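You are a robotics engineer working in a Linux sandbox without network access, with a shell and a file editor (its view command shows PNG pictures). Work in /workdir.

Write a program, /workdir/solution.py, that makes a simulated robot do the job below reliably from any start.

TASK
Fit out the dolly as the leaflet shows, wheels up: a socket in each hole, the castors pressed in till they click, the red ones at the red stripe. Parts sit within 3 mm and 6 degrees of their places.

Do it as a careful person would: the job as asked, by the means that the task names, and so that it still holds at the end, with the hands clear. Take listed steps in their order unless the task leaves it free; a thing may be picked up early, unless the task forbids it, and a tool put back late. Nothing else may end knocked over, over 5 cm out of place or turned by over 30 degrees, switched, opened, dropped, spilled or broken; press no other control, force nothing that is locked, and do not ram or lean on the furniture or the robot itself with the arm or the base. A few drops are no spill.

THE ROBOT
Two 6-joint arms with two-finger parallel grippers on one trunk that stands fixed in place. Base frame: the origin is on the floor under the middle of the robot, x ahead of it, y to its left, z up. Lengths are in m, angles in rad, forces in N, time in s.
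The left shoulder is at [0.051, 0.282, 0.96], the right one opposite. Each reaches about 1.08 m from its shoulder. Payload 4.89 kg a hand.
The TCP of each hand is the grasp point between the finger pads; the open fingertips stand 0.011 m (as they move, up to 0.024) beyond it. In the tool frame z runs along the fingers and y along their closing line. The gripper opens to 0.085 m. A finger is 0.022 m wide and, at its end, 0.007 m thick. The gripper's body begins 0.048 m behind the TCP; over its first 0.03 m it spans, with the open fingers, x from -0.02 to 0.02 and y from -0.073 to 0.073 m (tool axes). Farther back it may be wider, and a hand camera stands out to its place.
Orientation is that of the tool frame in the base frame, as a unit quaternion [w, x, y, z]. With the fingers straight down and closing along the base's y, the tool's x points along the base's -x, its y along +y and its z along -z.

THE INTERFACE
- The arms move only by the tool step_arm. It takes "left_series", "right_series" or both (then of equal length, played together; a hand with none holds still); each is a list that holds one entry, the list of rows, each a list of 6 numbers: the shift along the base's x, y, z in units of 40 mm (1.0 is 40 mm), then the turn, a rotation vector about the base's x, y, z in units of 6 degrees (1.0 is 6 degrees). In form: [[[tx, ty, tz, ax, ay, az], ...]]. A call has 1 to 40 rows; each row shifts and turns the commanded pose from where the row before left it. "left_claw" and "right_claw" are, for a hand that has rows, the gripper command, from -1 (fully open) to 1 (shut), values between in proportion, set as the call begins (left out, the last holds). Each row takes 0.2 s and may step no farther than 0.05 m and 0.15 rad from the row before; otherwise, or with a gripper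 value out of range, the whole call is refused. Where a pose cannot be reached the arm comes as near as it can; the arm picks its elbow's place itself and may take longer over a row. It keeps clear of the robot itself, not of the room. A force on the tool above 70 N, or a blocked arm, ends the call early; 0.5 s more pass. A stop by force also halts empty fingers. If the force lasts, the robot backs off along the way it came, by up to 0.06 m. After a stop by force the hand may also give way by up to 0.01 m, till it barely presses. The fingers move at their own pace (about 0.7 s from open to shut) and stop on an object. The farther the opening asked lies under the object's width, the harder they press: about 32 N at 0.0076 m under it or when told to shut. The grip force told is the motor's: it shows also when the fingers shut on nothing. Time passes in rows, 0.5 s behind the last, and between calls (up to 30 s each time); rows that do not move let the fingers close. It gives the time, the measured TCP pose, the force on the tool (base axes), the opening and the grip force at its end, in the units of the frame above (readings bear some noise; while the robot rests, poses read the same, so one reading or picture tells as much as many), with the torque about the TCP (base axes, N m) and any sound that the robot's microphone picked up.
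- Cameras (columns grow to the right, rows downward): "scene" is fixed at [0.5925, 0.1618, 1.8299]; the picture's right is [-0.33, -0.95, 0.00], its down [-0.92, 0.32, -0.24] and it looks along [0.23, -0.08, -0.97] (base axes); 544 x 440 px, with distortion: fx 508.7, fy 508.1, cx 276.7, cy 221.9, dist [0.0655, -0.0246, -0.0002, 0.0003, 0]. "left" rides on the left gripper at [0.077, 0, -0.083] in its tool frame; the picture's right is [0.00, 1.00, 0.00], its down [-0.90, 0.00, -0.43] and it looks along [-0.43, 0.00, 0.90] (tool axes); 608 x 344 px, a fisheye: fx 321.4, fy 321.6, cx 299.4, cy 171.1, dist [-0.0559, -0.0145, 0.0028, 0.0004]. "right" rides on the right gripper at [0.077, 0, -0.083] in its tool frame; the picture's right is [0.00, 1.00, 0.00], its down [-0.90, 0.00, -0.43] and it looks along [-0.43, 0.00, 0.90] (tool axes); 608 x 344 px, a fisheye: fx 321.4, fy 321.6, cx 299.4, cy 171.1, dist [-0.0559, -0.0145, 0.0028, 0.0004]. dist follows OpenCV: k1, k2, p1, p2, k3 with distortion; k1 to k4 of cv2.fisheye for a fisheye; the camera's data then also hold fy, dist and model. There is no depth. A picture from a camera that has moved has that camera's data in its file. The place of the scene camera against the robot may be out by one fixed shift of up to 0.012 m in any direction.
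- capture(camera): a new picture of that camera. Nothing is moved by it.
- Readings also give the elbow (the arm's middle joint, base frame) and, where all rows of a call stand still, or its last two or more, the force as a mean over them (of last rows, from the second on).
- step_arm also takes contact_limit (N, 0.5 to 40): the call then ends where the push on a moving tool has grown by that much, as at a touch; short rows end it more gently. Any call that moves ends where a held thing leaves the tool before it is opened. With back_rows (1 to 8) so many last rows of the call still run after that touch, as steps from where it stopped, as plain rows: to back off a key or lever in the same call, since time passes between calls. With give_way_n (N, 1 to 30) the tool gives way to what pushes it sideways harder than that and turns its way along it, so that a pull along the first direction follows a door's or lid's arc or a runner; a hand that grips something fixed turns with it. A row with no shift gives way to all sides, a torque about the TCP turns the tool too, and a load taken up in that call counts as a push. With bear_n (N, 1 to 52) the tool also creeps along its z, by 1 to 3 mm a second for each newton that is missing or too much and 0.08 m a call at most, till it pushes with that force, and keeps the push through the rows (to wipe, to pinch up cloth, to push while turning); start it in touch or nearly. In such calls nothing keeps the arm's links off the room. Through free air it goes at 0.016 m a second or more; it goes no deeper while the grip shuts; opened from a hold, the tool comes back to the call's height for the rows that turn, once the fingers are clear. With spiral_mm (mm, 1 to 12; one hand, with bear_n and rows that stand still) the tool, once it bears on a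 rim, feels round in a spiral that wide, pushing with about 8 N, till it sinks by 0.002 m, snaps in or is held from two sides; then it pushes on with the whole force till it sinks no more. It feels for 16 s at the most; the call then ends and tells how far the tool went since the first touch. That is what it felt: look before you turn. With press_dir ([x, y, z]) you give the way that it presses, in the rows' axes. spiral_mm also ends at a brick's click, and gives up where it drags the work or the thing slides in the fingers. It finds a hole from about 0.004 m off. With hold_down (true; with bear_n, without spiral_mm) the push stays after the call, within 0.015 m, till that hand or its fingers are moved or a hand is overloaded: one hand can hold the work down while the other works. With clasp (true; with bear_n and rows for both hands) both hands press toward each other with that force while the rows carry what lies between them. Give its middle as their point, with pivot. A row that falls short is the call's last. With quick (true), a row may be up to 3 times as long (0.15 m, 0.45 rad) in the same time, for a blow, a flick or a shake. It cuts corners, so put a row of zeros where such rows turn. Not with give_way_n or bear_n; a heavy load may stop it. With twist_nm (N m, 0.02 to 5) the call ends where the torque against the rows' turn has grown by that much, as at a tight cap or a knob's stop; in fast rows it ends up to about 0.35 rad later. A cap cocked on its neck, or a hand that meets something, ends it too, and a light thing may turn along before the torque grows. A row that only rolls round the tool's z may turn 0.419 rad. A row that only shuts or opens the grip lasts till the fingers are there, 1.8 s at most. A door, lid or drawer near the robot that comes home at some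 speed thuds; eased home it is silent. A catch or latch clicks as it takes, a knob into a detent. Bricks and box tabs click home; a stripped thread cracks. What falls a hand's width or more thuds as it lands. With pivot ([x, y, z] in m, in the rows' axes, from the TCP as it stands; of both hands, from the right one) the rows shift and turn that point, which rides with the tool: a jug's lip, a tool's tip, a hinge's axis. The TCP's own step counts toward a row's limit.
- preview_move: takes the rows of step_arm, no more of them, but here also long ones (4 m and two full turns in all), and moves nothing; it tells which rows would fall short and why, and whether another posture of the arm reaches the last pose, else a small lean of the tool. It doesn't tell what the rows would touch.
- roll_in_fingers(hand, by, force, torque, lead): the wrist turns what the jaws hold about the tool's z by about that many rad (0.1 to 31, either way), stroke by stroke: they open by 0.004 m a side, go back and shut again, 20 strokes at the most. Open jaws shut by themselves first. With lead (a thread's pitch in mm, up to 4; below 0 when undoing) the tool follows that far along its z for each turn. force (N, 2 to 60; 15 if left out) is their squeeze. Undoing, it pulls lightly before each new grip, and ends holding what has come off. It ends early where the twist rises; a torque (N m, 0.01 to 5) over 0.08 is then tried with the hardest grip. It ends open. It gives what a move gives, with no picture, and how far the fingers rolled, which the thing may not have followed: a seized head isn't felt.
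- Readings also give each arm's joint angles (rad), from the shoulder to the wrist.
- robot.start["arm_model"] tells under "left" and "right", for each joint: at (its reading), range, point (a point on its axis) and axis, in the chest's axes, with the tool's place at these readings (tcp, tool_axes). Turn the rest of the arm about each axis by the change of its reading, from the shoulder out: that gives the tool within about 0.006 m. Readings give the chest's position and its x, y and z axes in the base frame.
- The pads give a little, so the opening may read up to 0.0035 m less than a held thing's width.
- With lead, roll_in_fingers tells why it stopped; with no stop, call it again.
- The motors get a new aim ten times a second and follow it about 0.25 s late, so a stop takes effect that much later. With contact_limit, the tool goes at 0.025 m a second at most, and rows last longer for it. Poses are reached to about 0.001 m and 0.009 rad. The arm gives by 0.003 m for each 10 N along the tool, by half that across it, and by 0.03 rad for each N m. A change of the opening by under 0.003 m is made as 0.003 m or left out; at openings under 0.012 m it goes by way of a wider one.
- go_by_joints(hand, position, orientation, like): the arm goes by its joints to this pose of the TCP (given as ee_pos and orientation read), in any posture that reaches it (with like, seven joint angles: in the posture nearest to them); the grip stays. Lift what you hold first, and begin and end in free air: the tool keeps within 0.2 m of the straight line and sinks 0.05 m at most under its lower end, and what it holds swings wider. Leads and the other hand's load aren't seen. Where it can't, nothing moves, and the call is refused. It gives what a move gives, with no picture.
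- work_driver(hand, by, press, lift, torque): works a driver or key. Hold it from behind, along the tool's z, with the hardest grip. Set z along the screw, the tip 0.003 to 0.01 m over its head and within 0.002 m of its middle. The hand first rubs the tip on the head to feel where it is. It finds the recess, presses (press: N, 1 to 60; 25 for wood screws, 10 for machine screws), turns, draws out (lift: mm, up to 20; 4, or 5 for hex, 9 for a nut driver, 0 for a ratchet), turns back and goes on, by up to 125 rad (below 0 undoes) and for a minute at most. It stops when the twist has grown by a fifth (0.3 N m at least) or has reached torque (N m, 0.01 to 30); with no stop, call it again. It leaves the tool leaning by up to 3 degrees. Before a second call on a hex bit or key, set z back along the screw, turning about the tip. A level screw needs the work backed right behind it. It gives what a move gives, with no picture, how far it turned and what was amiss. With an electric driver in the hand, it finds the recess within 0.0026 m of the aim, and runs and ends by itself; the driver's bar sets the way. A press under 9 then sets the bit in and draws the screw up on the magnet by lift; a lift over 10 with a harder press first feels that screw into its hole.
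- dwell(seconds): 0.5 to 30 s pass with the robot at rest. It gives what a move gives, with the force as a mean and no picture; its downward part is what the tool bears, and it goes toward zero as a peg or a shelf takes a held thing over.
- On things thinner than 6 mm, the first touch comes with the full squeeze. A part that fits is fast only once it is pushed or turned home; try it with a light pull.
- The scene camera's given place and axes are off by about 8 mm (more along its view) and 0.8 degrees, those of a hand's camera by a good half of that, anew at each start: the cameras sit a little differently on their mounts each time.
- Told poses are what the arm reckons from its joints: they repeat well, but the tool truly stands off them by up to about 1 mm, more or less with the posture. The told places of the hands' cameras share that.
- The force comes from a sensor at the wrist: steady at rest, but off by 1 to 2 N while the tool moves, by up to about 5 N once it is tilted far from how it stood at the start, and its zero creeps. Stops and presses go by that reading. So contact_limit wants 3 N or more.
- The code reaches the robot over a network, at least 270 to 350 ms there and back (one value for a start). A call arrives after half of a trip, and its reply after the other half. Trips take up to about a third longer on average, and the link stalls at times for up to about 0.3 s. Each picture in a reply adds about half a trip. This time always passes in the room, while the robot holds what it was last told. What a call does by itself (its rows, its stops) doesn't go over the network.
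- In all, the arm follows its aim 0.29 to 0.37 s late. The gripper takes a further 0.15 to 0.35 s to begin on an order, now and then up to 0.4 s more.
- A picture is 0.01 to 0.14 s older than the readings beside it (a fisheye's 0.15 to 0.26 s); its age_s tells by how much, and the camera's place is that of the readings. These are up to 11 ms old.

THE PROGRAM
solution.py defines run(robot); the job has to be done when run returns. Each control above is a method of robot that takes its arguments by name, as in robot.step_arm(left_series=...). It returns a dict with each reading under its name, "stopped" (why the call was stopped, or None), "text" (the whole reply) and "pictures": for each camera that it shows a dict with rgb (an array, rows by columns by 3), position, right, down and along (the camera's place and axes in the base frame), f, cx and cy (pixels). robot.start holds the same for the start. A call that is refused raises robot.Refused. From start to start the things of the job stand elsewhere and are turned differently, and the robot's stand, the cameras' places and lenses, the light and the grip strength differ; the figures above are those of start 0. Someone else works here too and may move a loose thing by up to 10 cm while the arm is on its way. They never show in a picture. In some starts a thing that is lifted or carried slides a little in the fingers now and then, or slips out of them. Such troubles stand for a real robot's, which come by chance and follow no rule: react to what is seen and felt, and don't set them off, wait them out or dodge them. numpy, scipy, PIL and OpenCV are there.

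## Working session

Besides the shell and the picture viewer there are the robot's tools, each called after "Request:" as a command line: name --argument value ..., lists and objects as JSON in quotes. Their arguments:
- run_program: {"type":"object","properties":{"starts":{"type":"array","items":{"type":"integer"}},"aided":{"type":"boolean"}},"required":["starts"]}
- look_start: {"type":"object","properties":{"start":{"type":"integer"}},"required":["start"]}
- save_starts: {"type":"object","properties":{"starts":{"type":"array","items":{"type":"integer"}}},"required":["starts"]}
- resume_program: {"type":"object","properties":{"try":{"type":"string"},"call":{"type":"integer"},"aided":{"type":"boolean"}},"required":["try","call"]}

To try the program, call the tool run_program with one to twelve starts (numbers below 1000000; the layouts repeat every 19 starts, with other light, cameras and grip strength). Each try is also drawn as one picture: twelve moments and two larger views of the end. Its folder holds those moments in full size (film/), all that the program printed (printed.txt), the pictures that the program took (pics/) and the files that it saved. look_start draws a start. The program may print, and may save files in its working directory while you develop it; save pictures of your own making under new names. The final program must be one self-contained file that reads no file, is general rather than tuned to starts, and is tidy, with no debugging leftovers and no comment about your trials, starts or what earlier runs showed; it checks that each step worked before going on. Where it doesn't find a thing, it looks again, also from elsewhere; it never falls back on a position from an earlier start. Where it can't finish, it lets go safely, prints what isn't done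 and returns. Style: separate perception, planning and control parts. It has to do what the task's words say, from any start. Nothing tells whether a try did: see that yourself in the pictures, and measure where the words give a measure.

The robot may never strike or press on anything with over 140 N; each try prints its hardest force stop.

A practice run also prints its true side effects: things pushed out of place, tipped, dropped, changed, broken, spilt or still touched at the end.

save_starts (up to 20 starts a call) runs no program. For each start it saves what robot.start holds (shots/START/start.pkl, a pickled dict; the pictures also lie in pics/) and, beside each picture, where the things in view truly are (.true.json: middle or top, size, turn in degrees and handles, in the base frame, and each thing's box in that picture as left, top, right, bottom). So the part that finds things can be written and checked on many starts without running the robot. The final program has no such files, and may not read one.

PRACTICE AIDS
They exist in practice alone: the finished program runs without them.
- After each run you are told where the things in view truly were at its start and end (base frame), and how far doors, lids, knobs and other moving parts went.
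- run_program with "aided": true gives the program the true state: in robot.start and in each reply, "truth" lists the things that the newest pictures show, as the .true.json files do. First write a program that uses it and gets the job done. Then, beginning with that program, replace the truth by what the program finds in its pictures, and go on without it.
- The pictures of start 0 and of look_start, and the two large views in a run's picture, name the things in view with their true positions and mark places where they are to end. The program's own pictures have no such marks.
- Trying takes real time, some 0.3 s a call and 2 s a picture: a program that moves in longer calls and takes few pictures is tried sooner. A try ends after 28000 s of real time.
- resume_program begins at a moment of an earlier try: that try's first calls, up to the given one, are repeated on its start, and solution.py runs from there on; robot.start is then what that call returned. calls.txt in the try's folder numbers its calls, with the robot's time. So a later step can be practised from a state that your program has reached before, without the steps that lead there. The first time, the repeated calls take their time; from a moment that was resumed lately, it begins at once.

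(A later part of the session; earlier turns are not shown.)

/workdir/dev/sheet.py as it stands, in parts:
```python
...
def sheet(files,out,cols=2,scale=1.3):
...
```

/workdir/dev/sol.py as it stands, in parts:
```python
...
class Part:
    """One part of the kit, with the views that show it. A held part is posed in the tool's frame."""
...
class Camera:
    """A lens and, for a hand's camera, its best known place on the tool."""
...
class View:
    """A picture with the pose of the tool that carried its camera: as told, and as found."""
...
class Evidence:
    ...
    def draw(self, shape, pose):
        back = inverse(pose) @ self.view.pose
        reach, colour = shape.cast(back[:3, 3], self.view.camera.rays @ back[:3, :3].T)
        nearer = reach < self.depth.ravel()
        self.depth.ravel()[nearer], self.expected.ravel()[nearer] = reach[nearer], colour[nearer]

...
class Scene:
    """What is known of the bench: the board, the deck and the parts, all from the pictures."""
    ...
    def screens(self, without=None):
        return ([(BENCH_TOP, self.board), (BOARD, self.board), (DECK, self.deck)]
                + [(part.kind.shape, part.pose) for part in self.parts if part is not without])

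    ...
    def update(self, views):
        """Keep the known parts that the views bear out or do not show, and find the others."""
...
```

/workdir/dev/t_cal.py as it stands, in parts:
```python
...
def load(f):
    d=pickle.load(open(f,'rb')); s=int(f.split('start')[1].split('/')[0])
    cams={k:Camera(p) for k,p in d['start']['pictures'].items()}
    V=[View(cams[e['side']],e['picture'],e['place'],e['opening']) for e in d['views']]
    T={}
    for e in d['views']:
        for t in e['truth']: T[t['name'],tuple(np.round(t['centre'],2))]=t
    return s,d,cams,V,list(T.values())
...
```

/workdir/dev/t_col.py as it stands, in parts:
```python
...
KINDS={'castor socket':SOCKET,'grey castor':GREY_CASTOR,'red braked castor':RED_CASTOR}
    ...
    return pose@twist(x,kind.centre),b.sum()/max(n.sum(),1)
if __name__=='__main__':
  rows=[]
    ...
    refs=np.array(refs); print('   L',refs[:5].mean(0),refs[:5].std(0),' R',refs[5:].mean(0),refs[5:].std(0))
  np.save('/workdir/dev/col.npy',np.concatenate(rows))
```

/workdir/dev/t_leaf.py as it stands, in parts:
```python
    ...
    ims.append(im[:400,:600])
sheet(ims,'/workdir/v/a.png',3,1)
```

```bash
cd /workdir && cut -c1-170 runs/012_start9/log.txt | head -130
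```

```text
    red castor [0.348 0.104 0.032] e0.72 c0.52
    red castor [ 0.404 -0.024  0.024] e0.74 c0.47
    grey castor [-0.3   0.04  0.08] e0.56 c0.64
    grey castor [-0.308 -0.048  0.064] e0.60 c0.60
    socket [-0.212  0.04   0.024] e0.78 c0.76
    socket [0.3   0.104 0.024] e0.83 c0.84
    socket [ 0.276 -0.04   0.024] e0.78 c0.76
    socket [-0.164 -0.144  0.024] e0.81 c0.75
#24 t88 take socket [-215.   40.   26.] left cost 0.9 w28 lean 10
    confirm socket 0.3 e0.71 c0.60
         err [-0.2 -0.9 -0.9] yaw 0 tilt 0/0 reg [ 0.6  0.4 -0. ]
    held socket 0.3 e0.56 c0.57
         err [-0.2 -0.2 -0.9] yaw 0 tilt 1/0 | before err [-0.4 -0.2 -0.8] yaw 0 tilt 0/0
    held socket 0.2 e0.60 c0.61
         err [ 0.8  0.1 -1.2] yaw 0 tilt 0/1 | before err [ 0.8 -0.  -1.2] yaw 0 tilt 0/1
    #35 l [0.8684 0.106  0.8057] F [0.0, -0.5, 1.0] w 0.0275 stopped in row 15 (left hand): the force on the tool changed by as muc []
    lowered, left -1.2 [ 0.7 -0.4]
    leave hole [-108.   66.   28.] lean 9 F [ 0.  -0.5  1. ]
    confirm socket 0.3 e0.69 c0.76
         err [-0.2  0.  -1. ] yaw 0 tilt 0/0 reg [-0.3  0.4  0.1]
#39 t133 take socket [298. 103.  26.] right cost 1.1 w28 lean 10
    confirm socket 0.1 e0.69 c0.83
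         err [-0.1 -1.  -0.6] yaw 0 tilt 0/0 reg [-0.1  0.4  0. ]
    held socket 0.3 e0.51 c0.34
         err [ 0.2  0.1 -0.6] yaw 0 tilt 0/1 | before err [ 0.1  0.3 -0.7] yaw 0 tilt 0/1
    held socket 0.2 e0.52 c0.49
         err [ 0.7  0.2 -1.3] yaw 0 tilt 0/1 | before err [ 0.7  0.3 -1.4] yaw 0 tilt 0/1
    #50 r [ 0.8669 -0.1079  0.8234] F [0.0, 0.9, 0.4] w 0.0272 stopped in row 7 (right hand): the force on the tool changed by as muc []
    #51 r [ 0.8681 -0.1071  0.8052] F [0.1, 0.5, 1.9] w 0.0272 stopped in row 4 (right hand): it sank and bears again, or is held fro []
    lowered, left -2.3 [1.2 0.5]
    leave hole [108.  66.  28.] lean 10 F [0.2 0.  0.3]
    confirm socket 0.2 e0.72 c0.76
         err [-0.1 -0.7 -1. ] yaw 0 tilt 0/0 reg [ 0.  -0.3 -0.3]
#56 t178 take socket [-165. -149.   26.] left cost 0.8 w28 lean 0
    confirm socket 0.2 e0.68 c0.92
         err [-0.3 -0.8 -0.5] yaw 0 tilt 0/0 reg [-0.  -0.2  0.3]
Looking again: the fingers did not shut on the socket as they should.
    again grey castor [-0.297  0.04   0.07 ] e0.72 c0.66
    again grey castor [-0.297 -0.05   0.07 ] e0.65 c0.01
    again socket [-0.165 -0.149  0.026] e0.00 c-1.00
    again socket [-0.108  0.066  0.033] e0.92 c0.62
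    grey castor [-0.036  0.136  0.048] e0.37 c0.41
    grey castor [-0.044  0.112  0.064] e0.16 c0.05
    grey castor [-0.044  0.16   0.032] e0.26 c0.42
    grey castor [-0.052  0.088  0.08 ] e0.16 c0.07
    grey castor [-0.068  0.12   0.056] e0.36 c0.42
    grey castor [-0.076  0.08   0.088] e0.35 c0.31
    socket [-0.212 -0.136  0.016] e0.82 c0.80
    again grey castor [-0.297  0.04   0.07 ] e0.63 c0.64
    again socket [-0.108  0.066  0.033] e0.90 c0.59
    again socket [-0.206 -0.135  0.015] e0.83 c0.74
    grey castor [-0.308 -0.048  0.072] e0.61 c0.62
#80 t250 take socket [-206. -135.   15.] left cost 1.9 w28 lean 40
    confirm socket 0.2 e0.77 c0.85
         err [-0.2 -0.7 -0.6] yaw 0 tilt 70/72 reg [ 0.4  0.  -0.2]
    held socket 0.4 e0.64 c0.82
         err [-0.5 -0.5 -1.4] yaw 0 tilt 70/72 | before err [-0.5 -0.7 -1.5] yaw 0 tilt 70/72
    held socket 0.2 e0.59 c0.72
         err [-0.2 -0.9 -0.4] yaw 0 tilt 1/1 | before err [-0.1 -1.  -0.4] yaw 0 tilt 0/1
    lowered, left -1.2 [-0.2  0.2]
    leave hole [-108.  -66.   28.] lean 32 F [ 1.  -0.9  1.7]
    confirm socket 0.2 e0.79 c0.70
         err [-0.3 -0.9 -1.1] yaw 0 tilt 0/0 reg [-0.2 -0.1 -0.5]
#95 t305 take socket [274. -43.  26.] right cost 1.8 w28 lean 0
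    confirm socket 0.1 e0.70 c0.79
         err [-0.3 -0.6 -0.8] yaw 0 tilt 0/0 reg [ 0.2  0.1 -0.2]
    held socket 0.5 e0.50 c0.75
         err [-0.7 -1.1 -1.3] yaw 0 tilt 1/0 | before err [-0.9 -0.9 -1.4] yaw 0 tilt 0/0
    held socket 0.2 e0.57 c0.60
         err [ 0.4 -0.1 -0.9] yaw 0 tilt 0/1 | before err [ 0.5 -0.3 -0.9] yaw 0 tilt 0/1
    #106 r [ 0.7401 -0.108   0.8063] F [-0.1, 0.0, 1.4] w 0.0272 stopped in row 14 (right hand): the force on the tool changed by as mu []
    lowered, left 0.0 [0.3 0. ]
    leave hole [108. -66.  28.] lean 1 F [-0.1  0.   1.4]
    confirm socket 0.2 e0.67 c0.77
         err [-0.2 -0.7 -1.1] yaw 0 tilt 0/0 reg [-0.1  0.2 -0.4]
#110 t347 take grey castor [-297.   40.   70.] left cost 0.0 w50 lean 15
    confirm grey castor 0.6 e0.73 c0.56
         err [-0.1 -0.7 -0.5] yaw -0 tilt 0/0 reg [-0.2  0.2 -0.2]
    held grey castor 1.5 e0.09 c0.36
    slid grey castor 19.7 e0.33 c0.63
         err [ 7.9 -2.  -8.6] yaw -5 tilt 3/3 | before err [ 1.1 -0.8  9.8] yaw -1 tilt 0/3
    held grey castor 1.8 e0.32 c0.50
         err [ 7.8 -1.5 -9. ] yaw -5 tilt 1/4 | before err [ 8.5 -1.5 -8.8] yaw -5 tilt 0/4
    #121 l [0.863  0.0972 0.8727] F [0.5, -0.4, 1.4] w 0.0499 stopped in row 9 (left hand): the force on the tool changed by as much []
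    #123 l [0.8603 0.0957 0.862 ] F [0.8, -0.7, 1.3] w 0.0499 stopped in row 5 (left hand): the force on the tool changed by as much []
    #124 l [0.8664 0.095  0.8163] F [-0.2, -0.1, 0.5] w 0.0499 stopped in row 4 (left hand): it sank and bears again, or is held from []
    lowered, left -1.4 [ 4.4 -2.4]
    leave pressed [-108.   66.   37.] lean 16 F [ 0.  -0.2 -0.2]
    confirm grey castor 0.7 e0.24 c-0.08
         err [19.8 12.2 10.4] yaw -18 tilt 0/76 reg [ 0.   0.2 -0.2]
Looking again: the grey castor does not show where it was left.
    again socket [0.108 0.066 0.033] e0.91 c0.40
    again socket [-0.108  0.066  0.033] e0.44 c0.45
    again socket [-0.108 -0.066  0.032] e0.86 c0.70
    again socket [ 0.108 -0.066  0.033] e0.88 c0.44
    grey castor [-0.1    0.064  0.064] e0.34 c0.40
    grey castor [-0.084  0.08   0.04 ] e0.31 c0.41
    grey castor [-0.1    0.04   0.048] e0.23 c0.38
    grey castor [-0.172 -0.168  0.032] e0.20 c0.12
    grey castor [0.02 0.2  0.04] e0.11 c0.32
    grey castor [-0.18  -0.192  0.016] e0.24 c0.18
    socket [-0.092  0.024  0.056] e0.22 c0.40
    socket [-0.108  0.064  0.064] e0.26 c0.45
    socket [-0.212  0.224  0.032] e0.16 c0.28
    socket [-0.196  0.2    0.056] e0.28 c0.49
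    socket [-0.06   0.224  0.04 ] e0.06 c0.57
    socket [-0.092  0.2    0.072] e0.10 c0.56
    again grey castor [-0.297 -0.05   0.07 ] e0.61 c0.60
    again socket [0.108 0.066 0.033] e0.93 c0.39
    again socket [-0.108 -0.066  0.033] e0.84 c0.55
    again socket [ 0.108 -0.066  0.032] e0.92 c0.46
    grey castor [-0.1    0.056  0.056] e0.65 c0.53
    socket [-0.404 -0.152  0.   ] e0.51 c0.53
    socket [-0.34  -0.152  0.   ] e0.53 c0.46
    socket [-0.084  0.224  0.04 ] e0.15 c0.60
    socket [-0.58  -0.064  0.072] e0.22 c0.88
    socket [-0.212  0.224  0.032] e0.20 c0.51
    socket [-0.116  0.064  0.04 ] e0.78 c0.37
#160 t503 take grey castor [-297.  -50.   70.] left cost 0.2 w50 lean 15
    confirm grey castor 0.7 e0.72 c0.62
         err [-0.4 -0.6 -0.2] yaw -0 tilt 0/0 reg [-0.3  0.4 -0.3]
    held grey castor 0.4 e0.67 c0.64
         err [-0.1 -0.1 -1.1] yaw -0 tilt 0/0 | before err [-0.3  0.1 -1.1] yaw -0 tilt 0/0
    held grey castor 0.2 e0.66 c0.29
         err [ 0.5  0.3 -0.2] yaw -0 tilt 0/0 | before err [ 0.4  0.3 -0.1] yaw -0 tilt 0/0
    #171 l [0.8673 0.094  0.8614] F [0.2, -0.8, 1.6] w 0.0496 stopped in row 8 (left hand): the force on the tool changed by as much []
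    lowered, left 20.0 [0.4 0.5]
    held grey castor 0.7 e0.65 c0.26
         err [-0.2 -0.6 -0.7] yaw 0 tilt 1/1 | before err [-0.1 -0.6 -1. ] yaw 0 tilt 0/1
    held grey castor 0.1 e0.66 c0.28
```

```bash
cd /workdir && cut -c1-150 runs/012_start9/log.txt | tail -n +131 | grep -v -E "^    (socket|grey castor|red castor|again)" | head -120; cat > dev/t_shots.py <<'EOF'
import sys,pickle,glob; sys.path.insert(0,'/workdir/dev')
from t_col import *
K={k.name:k for k in KINDS.values()}
def loadshots(run):
    d=pickle.load(open(glob.glob('/workdir/runs/%s*/shots.pkl'%run)[0],'rb')); cams={}
    for h,c in d['cams'].items(): cams[h]=Camera.__new__(Camera); cams[h].__dict__.update(c)
    for s in d['shots']:
        v=View.__new__(View); v.camera,v.tool,v.told,v.millimetres,v.rgb=cams[s['side']],s['tool'],s['tool'],s['mm'],s['rgb']
        s['view']=v; s['kind']=K[s['kind']]; S=Scene(d['board'],d['deck']); S.parts=[Part(K[n],p) for n,p in s['parts']]; s['scene']=S
    return d['shots']
def tile(s,pose=None,scale=1.0):
    pose=pose if pose is not None else s['before'] if s['after'] is None else s['after']
    im=draw(s['view'],[(s['kind'].shape,pose)],1.5*scale,s['scene'].screens())[:,int(190*scale):int(720*scale)].copy()
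    cv2.putText(im,'%s %d'%(s['tag'],s['call']),(5,20),0,0.7,(0,255,255),2); return im
if __name__=='__main__':
    sh=loadshots(sys.argv[1]); want=[int(a) for a in sys.argv[2:]]
    print([(s['tag'][0],s['call']) for s in sh] if not want else '')
    if want: sheet([tile(min(sh,key=lambda s:abs(s['call']-w)),None,0.8) for w in want],'/workdir/v/a.png',4,1)
EOF
cd dev; python t_shots.py 012
```

```text
         err [-0.2 -0.6 -0.7] yaw 0 tilt 1/1 | before err [-0.2 -0.6 -0.7] yaw 0 tilt 1/1
    #177 l [0.8678 0.0949 0.8529] F [0.3, -0.3, -0.5] w 0.0496 stopped in row 11 (left hand): the force on the tool changed by as muc []
    #178 l [0.8676 0.093  0.8412] F [0.5, 0.2, 2.0] w 0.0496 stopped in row 4 (left hand): it sank and bears again, or is held from []
    #179 l [0.8676 0.0934 0.8413] F [-0.2, -0.5, 0.7] w 0.0496 stopped in row 4 (left hand): the force on the tool changed by as much []
    lowered, left 2.1 [ 0.4 -1.1]
    #184 l [0.8687 0.0936 0.8391] F [-4.9, 3.1, 25.9] w 0.0496 None ['heard: snap']
    leave pressed [-108.   66.   37.] lean 17 F [-1.5  2.1  1.5]
    confirm grey castor 0.6 e0.77 c0.56
         err [-0.2  0.1 -1.3] yaw -1 tilt 0/0 reg [0.  0.2 0.1]
#190 t603 take grey castor [-85.  66.  49.] left cost 6.1 w10 lean 14
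    confirm grey castor 0.7 e0.16 c0.07
         err [ 2.7 14.1  0.3] yaw 25 tilt 76/91 reg [ 0.5 -0.2 -0. ]
Looking again: the grey castor is not where it was.
#199 t636 take grey castor [-65.  64.  43.] left cost 5.0 w10 lean 1
    confirm grey castor 0.4 e0.60 c0.61
         err [ 0.3 -0.8 -1.5] yaw 0 tilt 91/91 reg [-0.1  0.3 -0.2]
    #205 l [0.8148 0.0816 0.8575] F [-1.1, -2.8, -3.8] w 0.0099 None ['heard: pop']
    held grey castor 0.4 e0.36 c0.14
    slid grey castor 113.9 e0.36 c0.45
         err [ 18.8  -1.1 -29.3] yaw -5 tilt 20/109 | before err [ 1.4 -0.4  8.2] yaw -1 tilt 91/109
    held grey castor 1.1 e0.31 c0.27
    slid grey castor 11.9 e0.35 c0.45
         err [ 12.6   5.6 -44.2] yaw -7 tilt 4/128 | before err [  7.8   3.6 -34.4] yaw -6 tilt 1/128
    held grey castor 0.2 e0.34 c0.30
         err [ 11.3   2.5 -44.7] yaw -7 tilt 0/131 | before err [ 11.3   2.5 -44.7] yaw -7 tilt 0/131
    lowered, left -1.3 [-0.3  0.5]
    leave pressed [-108.  -66.   37.] lean 23 F [ 0.   1.1 -0.8]
    confirm grey castor 0.4 e0.25 c-0.06
         err [ 5.8 16.2  8.4] yaw 3 tilt 0/91 reg [-0.1 -0.1  0.3]
Looking again: the grey castor does not show where it was left.
#238 t731 take grey castor [-77. -51.  46.] right cost 4.0 w50 lean 50
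    confirm grey castor 0.3 e0.72 c0.75
         err [-0.1 -1.1 -1. ] yaw -0 tilt 92/91 reg [-0.1 -1.1  0.4]
    held grey castor 1.4 e0.66 c0.79
         err [-0.5 -0.9 -0.9] yaw 0 tilt 92/92 | before err [-0.3 -1.2 -1.4] yaw 1 tilt 92/92
    held grey castor 0.6 e0.74 c0.47
         err [-1.  -1.  -0.8] yaw 1 tilt 0/1 | before err [-1.  -1.2 -0.7] yaw 0 tilt 0/1
    #249 r [0.7173 0.0979 0.8346] F [2.7, 2.9, 0.9] w 0.0493 stopped in row 16 (right hand): the force on the tool changed by as mu []
    lowered, left 2.3 [0.4 0.4]
    leave hole [-108.  -66.   37.] lean 76 F [2.7 2.9 0.9]
    confirm grey castor 1.9 e0.70 c0.63
         err [ 0. -1. -1.] yaw 2 tilt 3/0 reg [-1.4 -0.1 -0.3]
#253 t776 take grey castor [-97. -71.  78.] left cost 0.0 w50 lean 3
    confirm grey castor 1.9 e0.66 c0.52
         err [-0.1 -1.2 -1.2] yaw -1 tilt 0/0 reg [-0.  -0.2  0.2]
    held grey castor 0.7 e0.60 c0.49
         err [-0.7 -0.5 -1. ] yaw -1 tilt 0/0 | before err [-0.9 -0.5 -1.6] yaw -1 tilt 0/0
    #263 l [0.7405 0.0947 0.8334] F [-3.8, 3.8, 22.5] w 0.0496 None ['heard: snap']
    leave pressed [-108.  -66.   37.] lean 0 F [1.1 2.4 4.4]
    confirm grey castor 1.1 e0.71 c0.54
         err [-0.5 -0.5 -1.1] yaw -1 tilt 0/0 reg [-0.3 -0.2 -0. ]
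#268 t812 take red castor [419. -37.  15.] right cost 2.2 w50 lean 32
    confirm red castor 0.4 e0.75 c0.73
         err [-0.2 -0.6 -0.4] yaw -0 tilt 92/91 reg [ 0.2 -0.8  0.3]
    held red castor 1.6 e0.73 c0.65
         err [-0.4 -0.9 -0.5] yaw -1 tilt 93/91 | before err [-0.7 -1.2 -1. ] yaw -1 tilt 91/91
    held red castor 0.2 e0.78 c0.05
    slid red castor 0.2 e0.78 c0.05
Looking again: it does not show how the red castor is held.
    #279 r [ 0.7728 -0.0113  0.8534] F [1.5, 1.2, 1.6] w 0.0496 stopped in row 13 (right hand): the force on the tool changed by as mu []
#288 t872 take red castor [ 39. -60.  43.] right cost 1.6 w50 lean 46
    confirm red castor 0.7 e0.75 c0.68
         err [-0.7 -0.  -0.5] yaw 0 tilt 91/91 reg [-0.3 -0.8 -0.2]
    held red castor 0.8 e0.71 c0.70
         err [-0.7 -0.1 -0.9] yaw -0 tilt 91/91 | before err [-1.2  0.1 -0.8] yaw 0 tilt 91/91
    held red castor 0.2 e0.69 c0.13
    slid red castor 0.2 e0.69 c0.13
         err [ 0.4 -0.4 -1.3] yaw -1 tilt 0/0 | before err [ 0.3 -0.5 -1.3] yaw -1 tilt 0/0
    #299 r [ 0.8587 -0.1211  0.8434] F [1.7, 2.7, 1.7] w 0.0493 stopped in row 16 (right hand): the force on the tool changed by as mu []
    lowered, left 2.2 [0.2 0.2]
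    #303 r [ 0.8589 -0.1209  0.8413] F [1.6, 1.2, 23.4] w 0.0493 None ['heard: snap']
    leave pressed [108.  66.  37.] lean 46 F [1.1 2.1 4.2]
    confirm red castor 0.7 e0.67 c0.25
         err [ 0.2 -0.9 -1.2] yaw -1 tilt 0/0 reg [-0.1 -0.4 -0.7]
#308 t924 take red castor [369. 107.  16.] right cost 3.3 w50 lean 1
    confirm red castor 0.6 e0.75 c0.65
         err [-0.2 -1.2 -0.3] yaw -0 tilt 91/91 reg [ 0.1 -1.  -0.1]
    held red castor 0.4 e0.79 c0.48
         err [-0.4 -1.2 -0.1] yaw -0 tilt 90/91 | before err [-0.1 -1.5 -0.2] yaw -0 tilt 90/91
    held red castor 3.5 e0.71 c0.40
    slid red castor 38.8 e0.22 c0.43
Looking again: it does not show how the red castor is held.
    #320 r [ 0.7226 -0.4032  0.8224] F [-1.4, 2.2, -1.2] w 0.0496 stopped in row 12 (right hand): the force on the tool changed by as mu []
#339 t1021 take red castor [ 465. -108.    5.] right cost 1.7 w50 lean 62
    confirm red castor 0.3 e0.79 c0.64
         err [-0.6 -0.5 -0.9] yaw 0 tilt 107/107 reg [ 0.  -1.4 -0. ]
    held red castor 0.8 e0.72 c0.68
         err [ 0.2 -1.  -0.7] yaw 0 tilt 107/107 | before err [ 0.  -0.9 -0.8] yaw 1 tilt 107/107
    held red castor 0.2 e0.68 c0.21
         err [-0.  -0.4 -0.4] yaw 0 tilt 0/0 | before err [-0.2 -0.4 -0.4] yaw 0 tilt 0/0
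    #350 r [ 0.7264 -0.1206  0.8471] F [-0.2, 3.1, 0.0] w 0.0483 stopped in row 14 (right hand): the force on the tool changed by as mu []
    lowered, left 5.8 [-4.6  2.2]
    held red castor 3.0 e0.45 c0.27
         err [-2.3 -0.6  0.3] yaw 1 tilt 1/2 | before err [-2.4 -0.3  2.7] yaw 1 tilt 1/2
    held red castor 3.5 e0.57 c0.27
    slid red castor 39.2 e0.35 c0.32
         err [ 31.8   1.  -15.7] yaw 6 tilt 5/1 | before err [-2.4 -0.7  1.2] yaw 0 tilt 0/1
    held red castor 0.7 e0.32 c0.36
         err [ 30.2  -2.6 -18.1] yaw 6 tilt 0/5 | before err [ 30.4  -2.5 -18.2] yaw 6 tilt 0/5
    lowered, left 1.5 [0.6 0.1]
    leave pressed [108. -66.  37.] lean 41 F [3.9 1.  6.8]
    confirm red castor 1.2 e0.16 c-0.54
         err [64.7 25.2 40.4] yaw -36 tilt 0/91 reg [-0.7  0.2 -0.6]
Looking again: the red castor does not show where it was left.
#431 t1301 take red castor [ 160. -150.   15.] left cost 0.9 w50 lean 31
    confirm red castor 0.3 e0.76 c0.75
         err [ 0.1 -1.  -0.3] yaw 0 tilt 91/91 reg [ 0.6 -0.4  0.3]
    held red castor 1.4 e0.71 c0.71
         err [-0.2 -0.3 -1.1] yaw -0 tilt 92/91 | before err [-0.4 -0.9 -1.4] yaw 0 tilt 91/91
    held red castor 0.3 e0.69 c0.31
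         err [-0.3 -1.  -1.2] yaw -0 tilt 0/1 | before err [-0.4 -0.9 -1.1] yaw -0 tilt 0/1
    #442 l [0.8245 0.3128 0.8532] F [1.1, -1.6, 0.3] w 0.0496 stopped in row 7 (left hand): the force on the tool changed by as much []
    lowered, left -0.1 [-0.8  0.9]
    leave hole [-310.   40.   30.] lean 62 F [ 6.8 -8.9 10.6]
    confirm red castor 1.7 e0.30 c0.42
         err [ 1.6  0.2 -0.8] yaw -3 tilt 4/4 reg [-0.4 -0.4 -0.5]
Stopping: there is no way to take hold of a socket.
Not done: socket 1 of 4.
Not done: socket 4 of 4.
Not done: grey castor 1 of 2.
[('c', 26), ('h', 31), ('h', 33), ('c', 38), ('c', 41), ('h', 46), ('h', 48), ('c', 55), ('c', 58), ('c', 82), ('h', 87), ('h', 89), ('c', 94), ('c', 97), ('h', 102), ('h', 104), ('c', 109), ('c', 112), ('h', 117), ('h', 119), ('c', 143), ('c', 162), ('h', 167), ('h', 169), ('h', 174), ('h', 175), ('c', 190), ('c', 192), ('c', 201), ('h', 206), ('h', 208), ('h', 210), ('c', 230), ('c', 240), ('h', 245), ('h', 247), ('c', 252), ('c', 255), ('h', 260), ('c', 267), ('c', 270), ('h', 275), ('h', 277), ('c', 290), ('h', 295), ('h', 297), ('c', 308), ('c', 310), ('h', 315), ('h', 318), ('c', 341), ('h', 346), ('h', 348), ('h', 353), ('h', 355), ('h', 357), ('c', 376), ('c', 433), ('h', 438), ('h', 440), ('c', 447)]
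```

```bash
cd /workdir/dev && python t_shots.py 012 58 31 117 119 167 206 208 277 318 353 355 447
```

```text
(no output)
```

View /workdir/v/a.png

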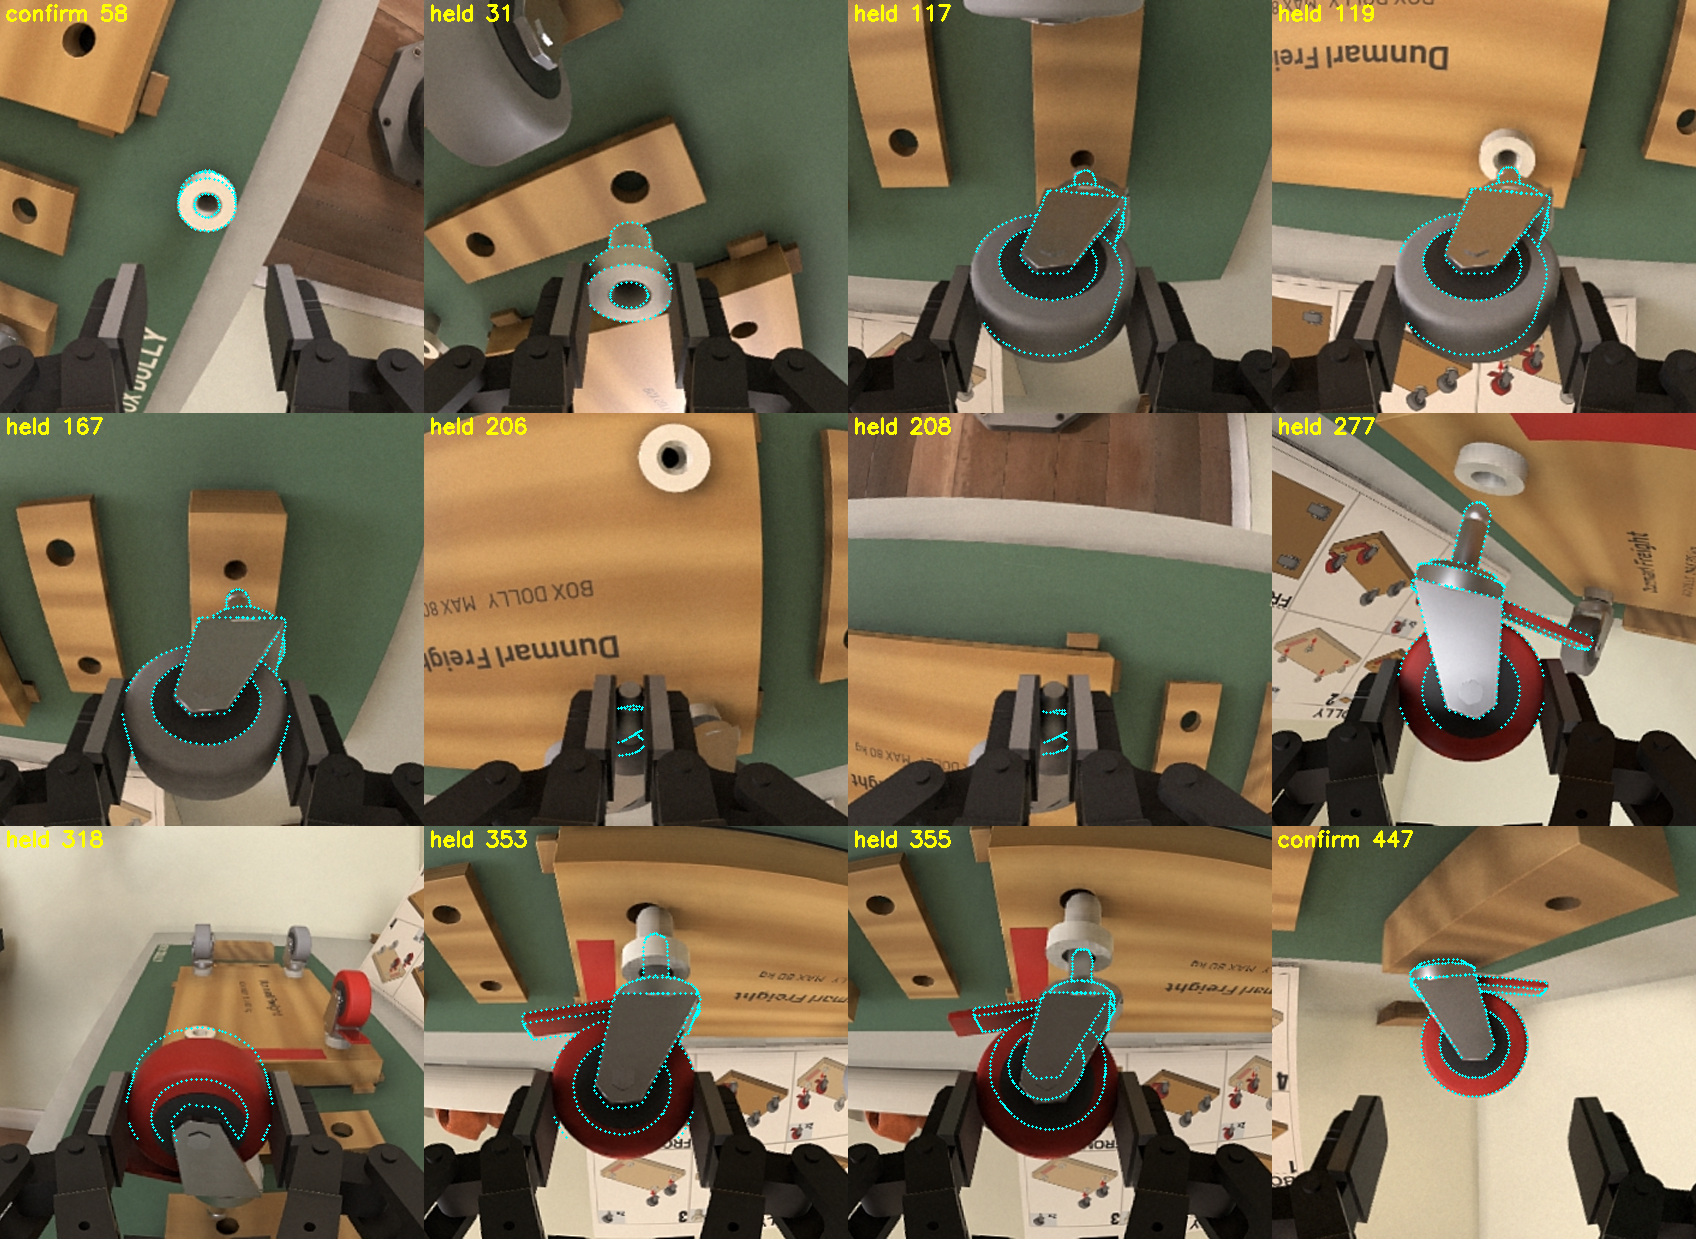

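```bash
cd /workdir && ls runs/012_start9 && grep -n -E "^ *(170|171|172|173|349|350|351|352)\b" runs/012_start9/calls.txt | cut -c1-330; du -sh runs
```

```text
calls.txt
film
film.png
log.txt
pics
printed.txt
shots.pkl
solution.py
170:170 537.3 s step_arm
171:171 539.8 s step_arm
172:172 557.4 s step_arm
173:173 559.7 s step_arm
349:349 1056.6 s step_arm
350:350 1060.3 s step_arm
351:351 1078.0 s step_arm
352:352 1081.0 s step_arm
374M	runs
```

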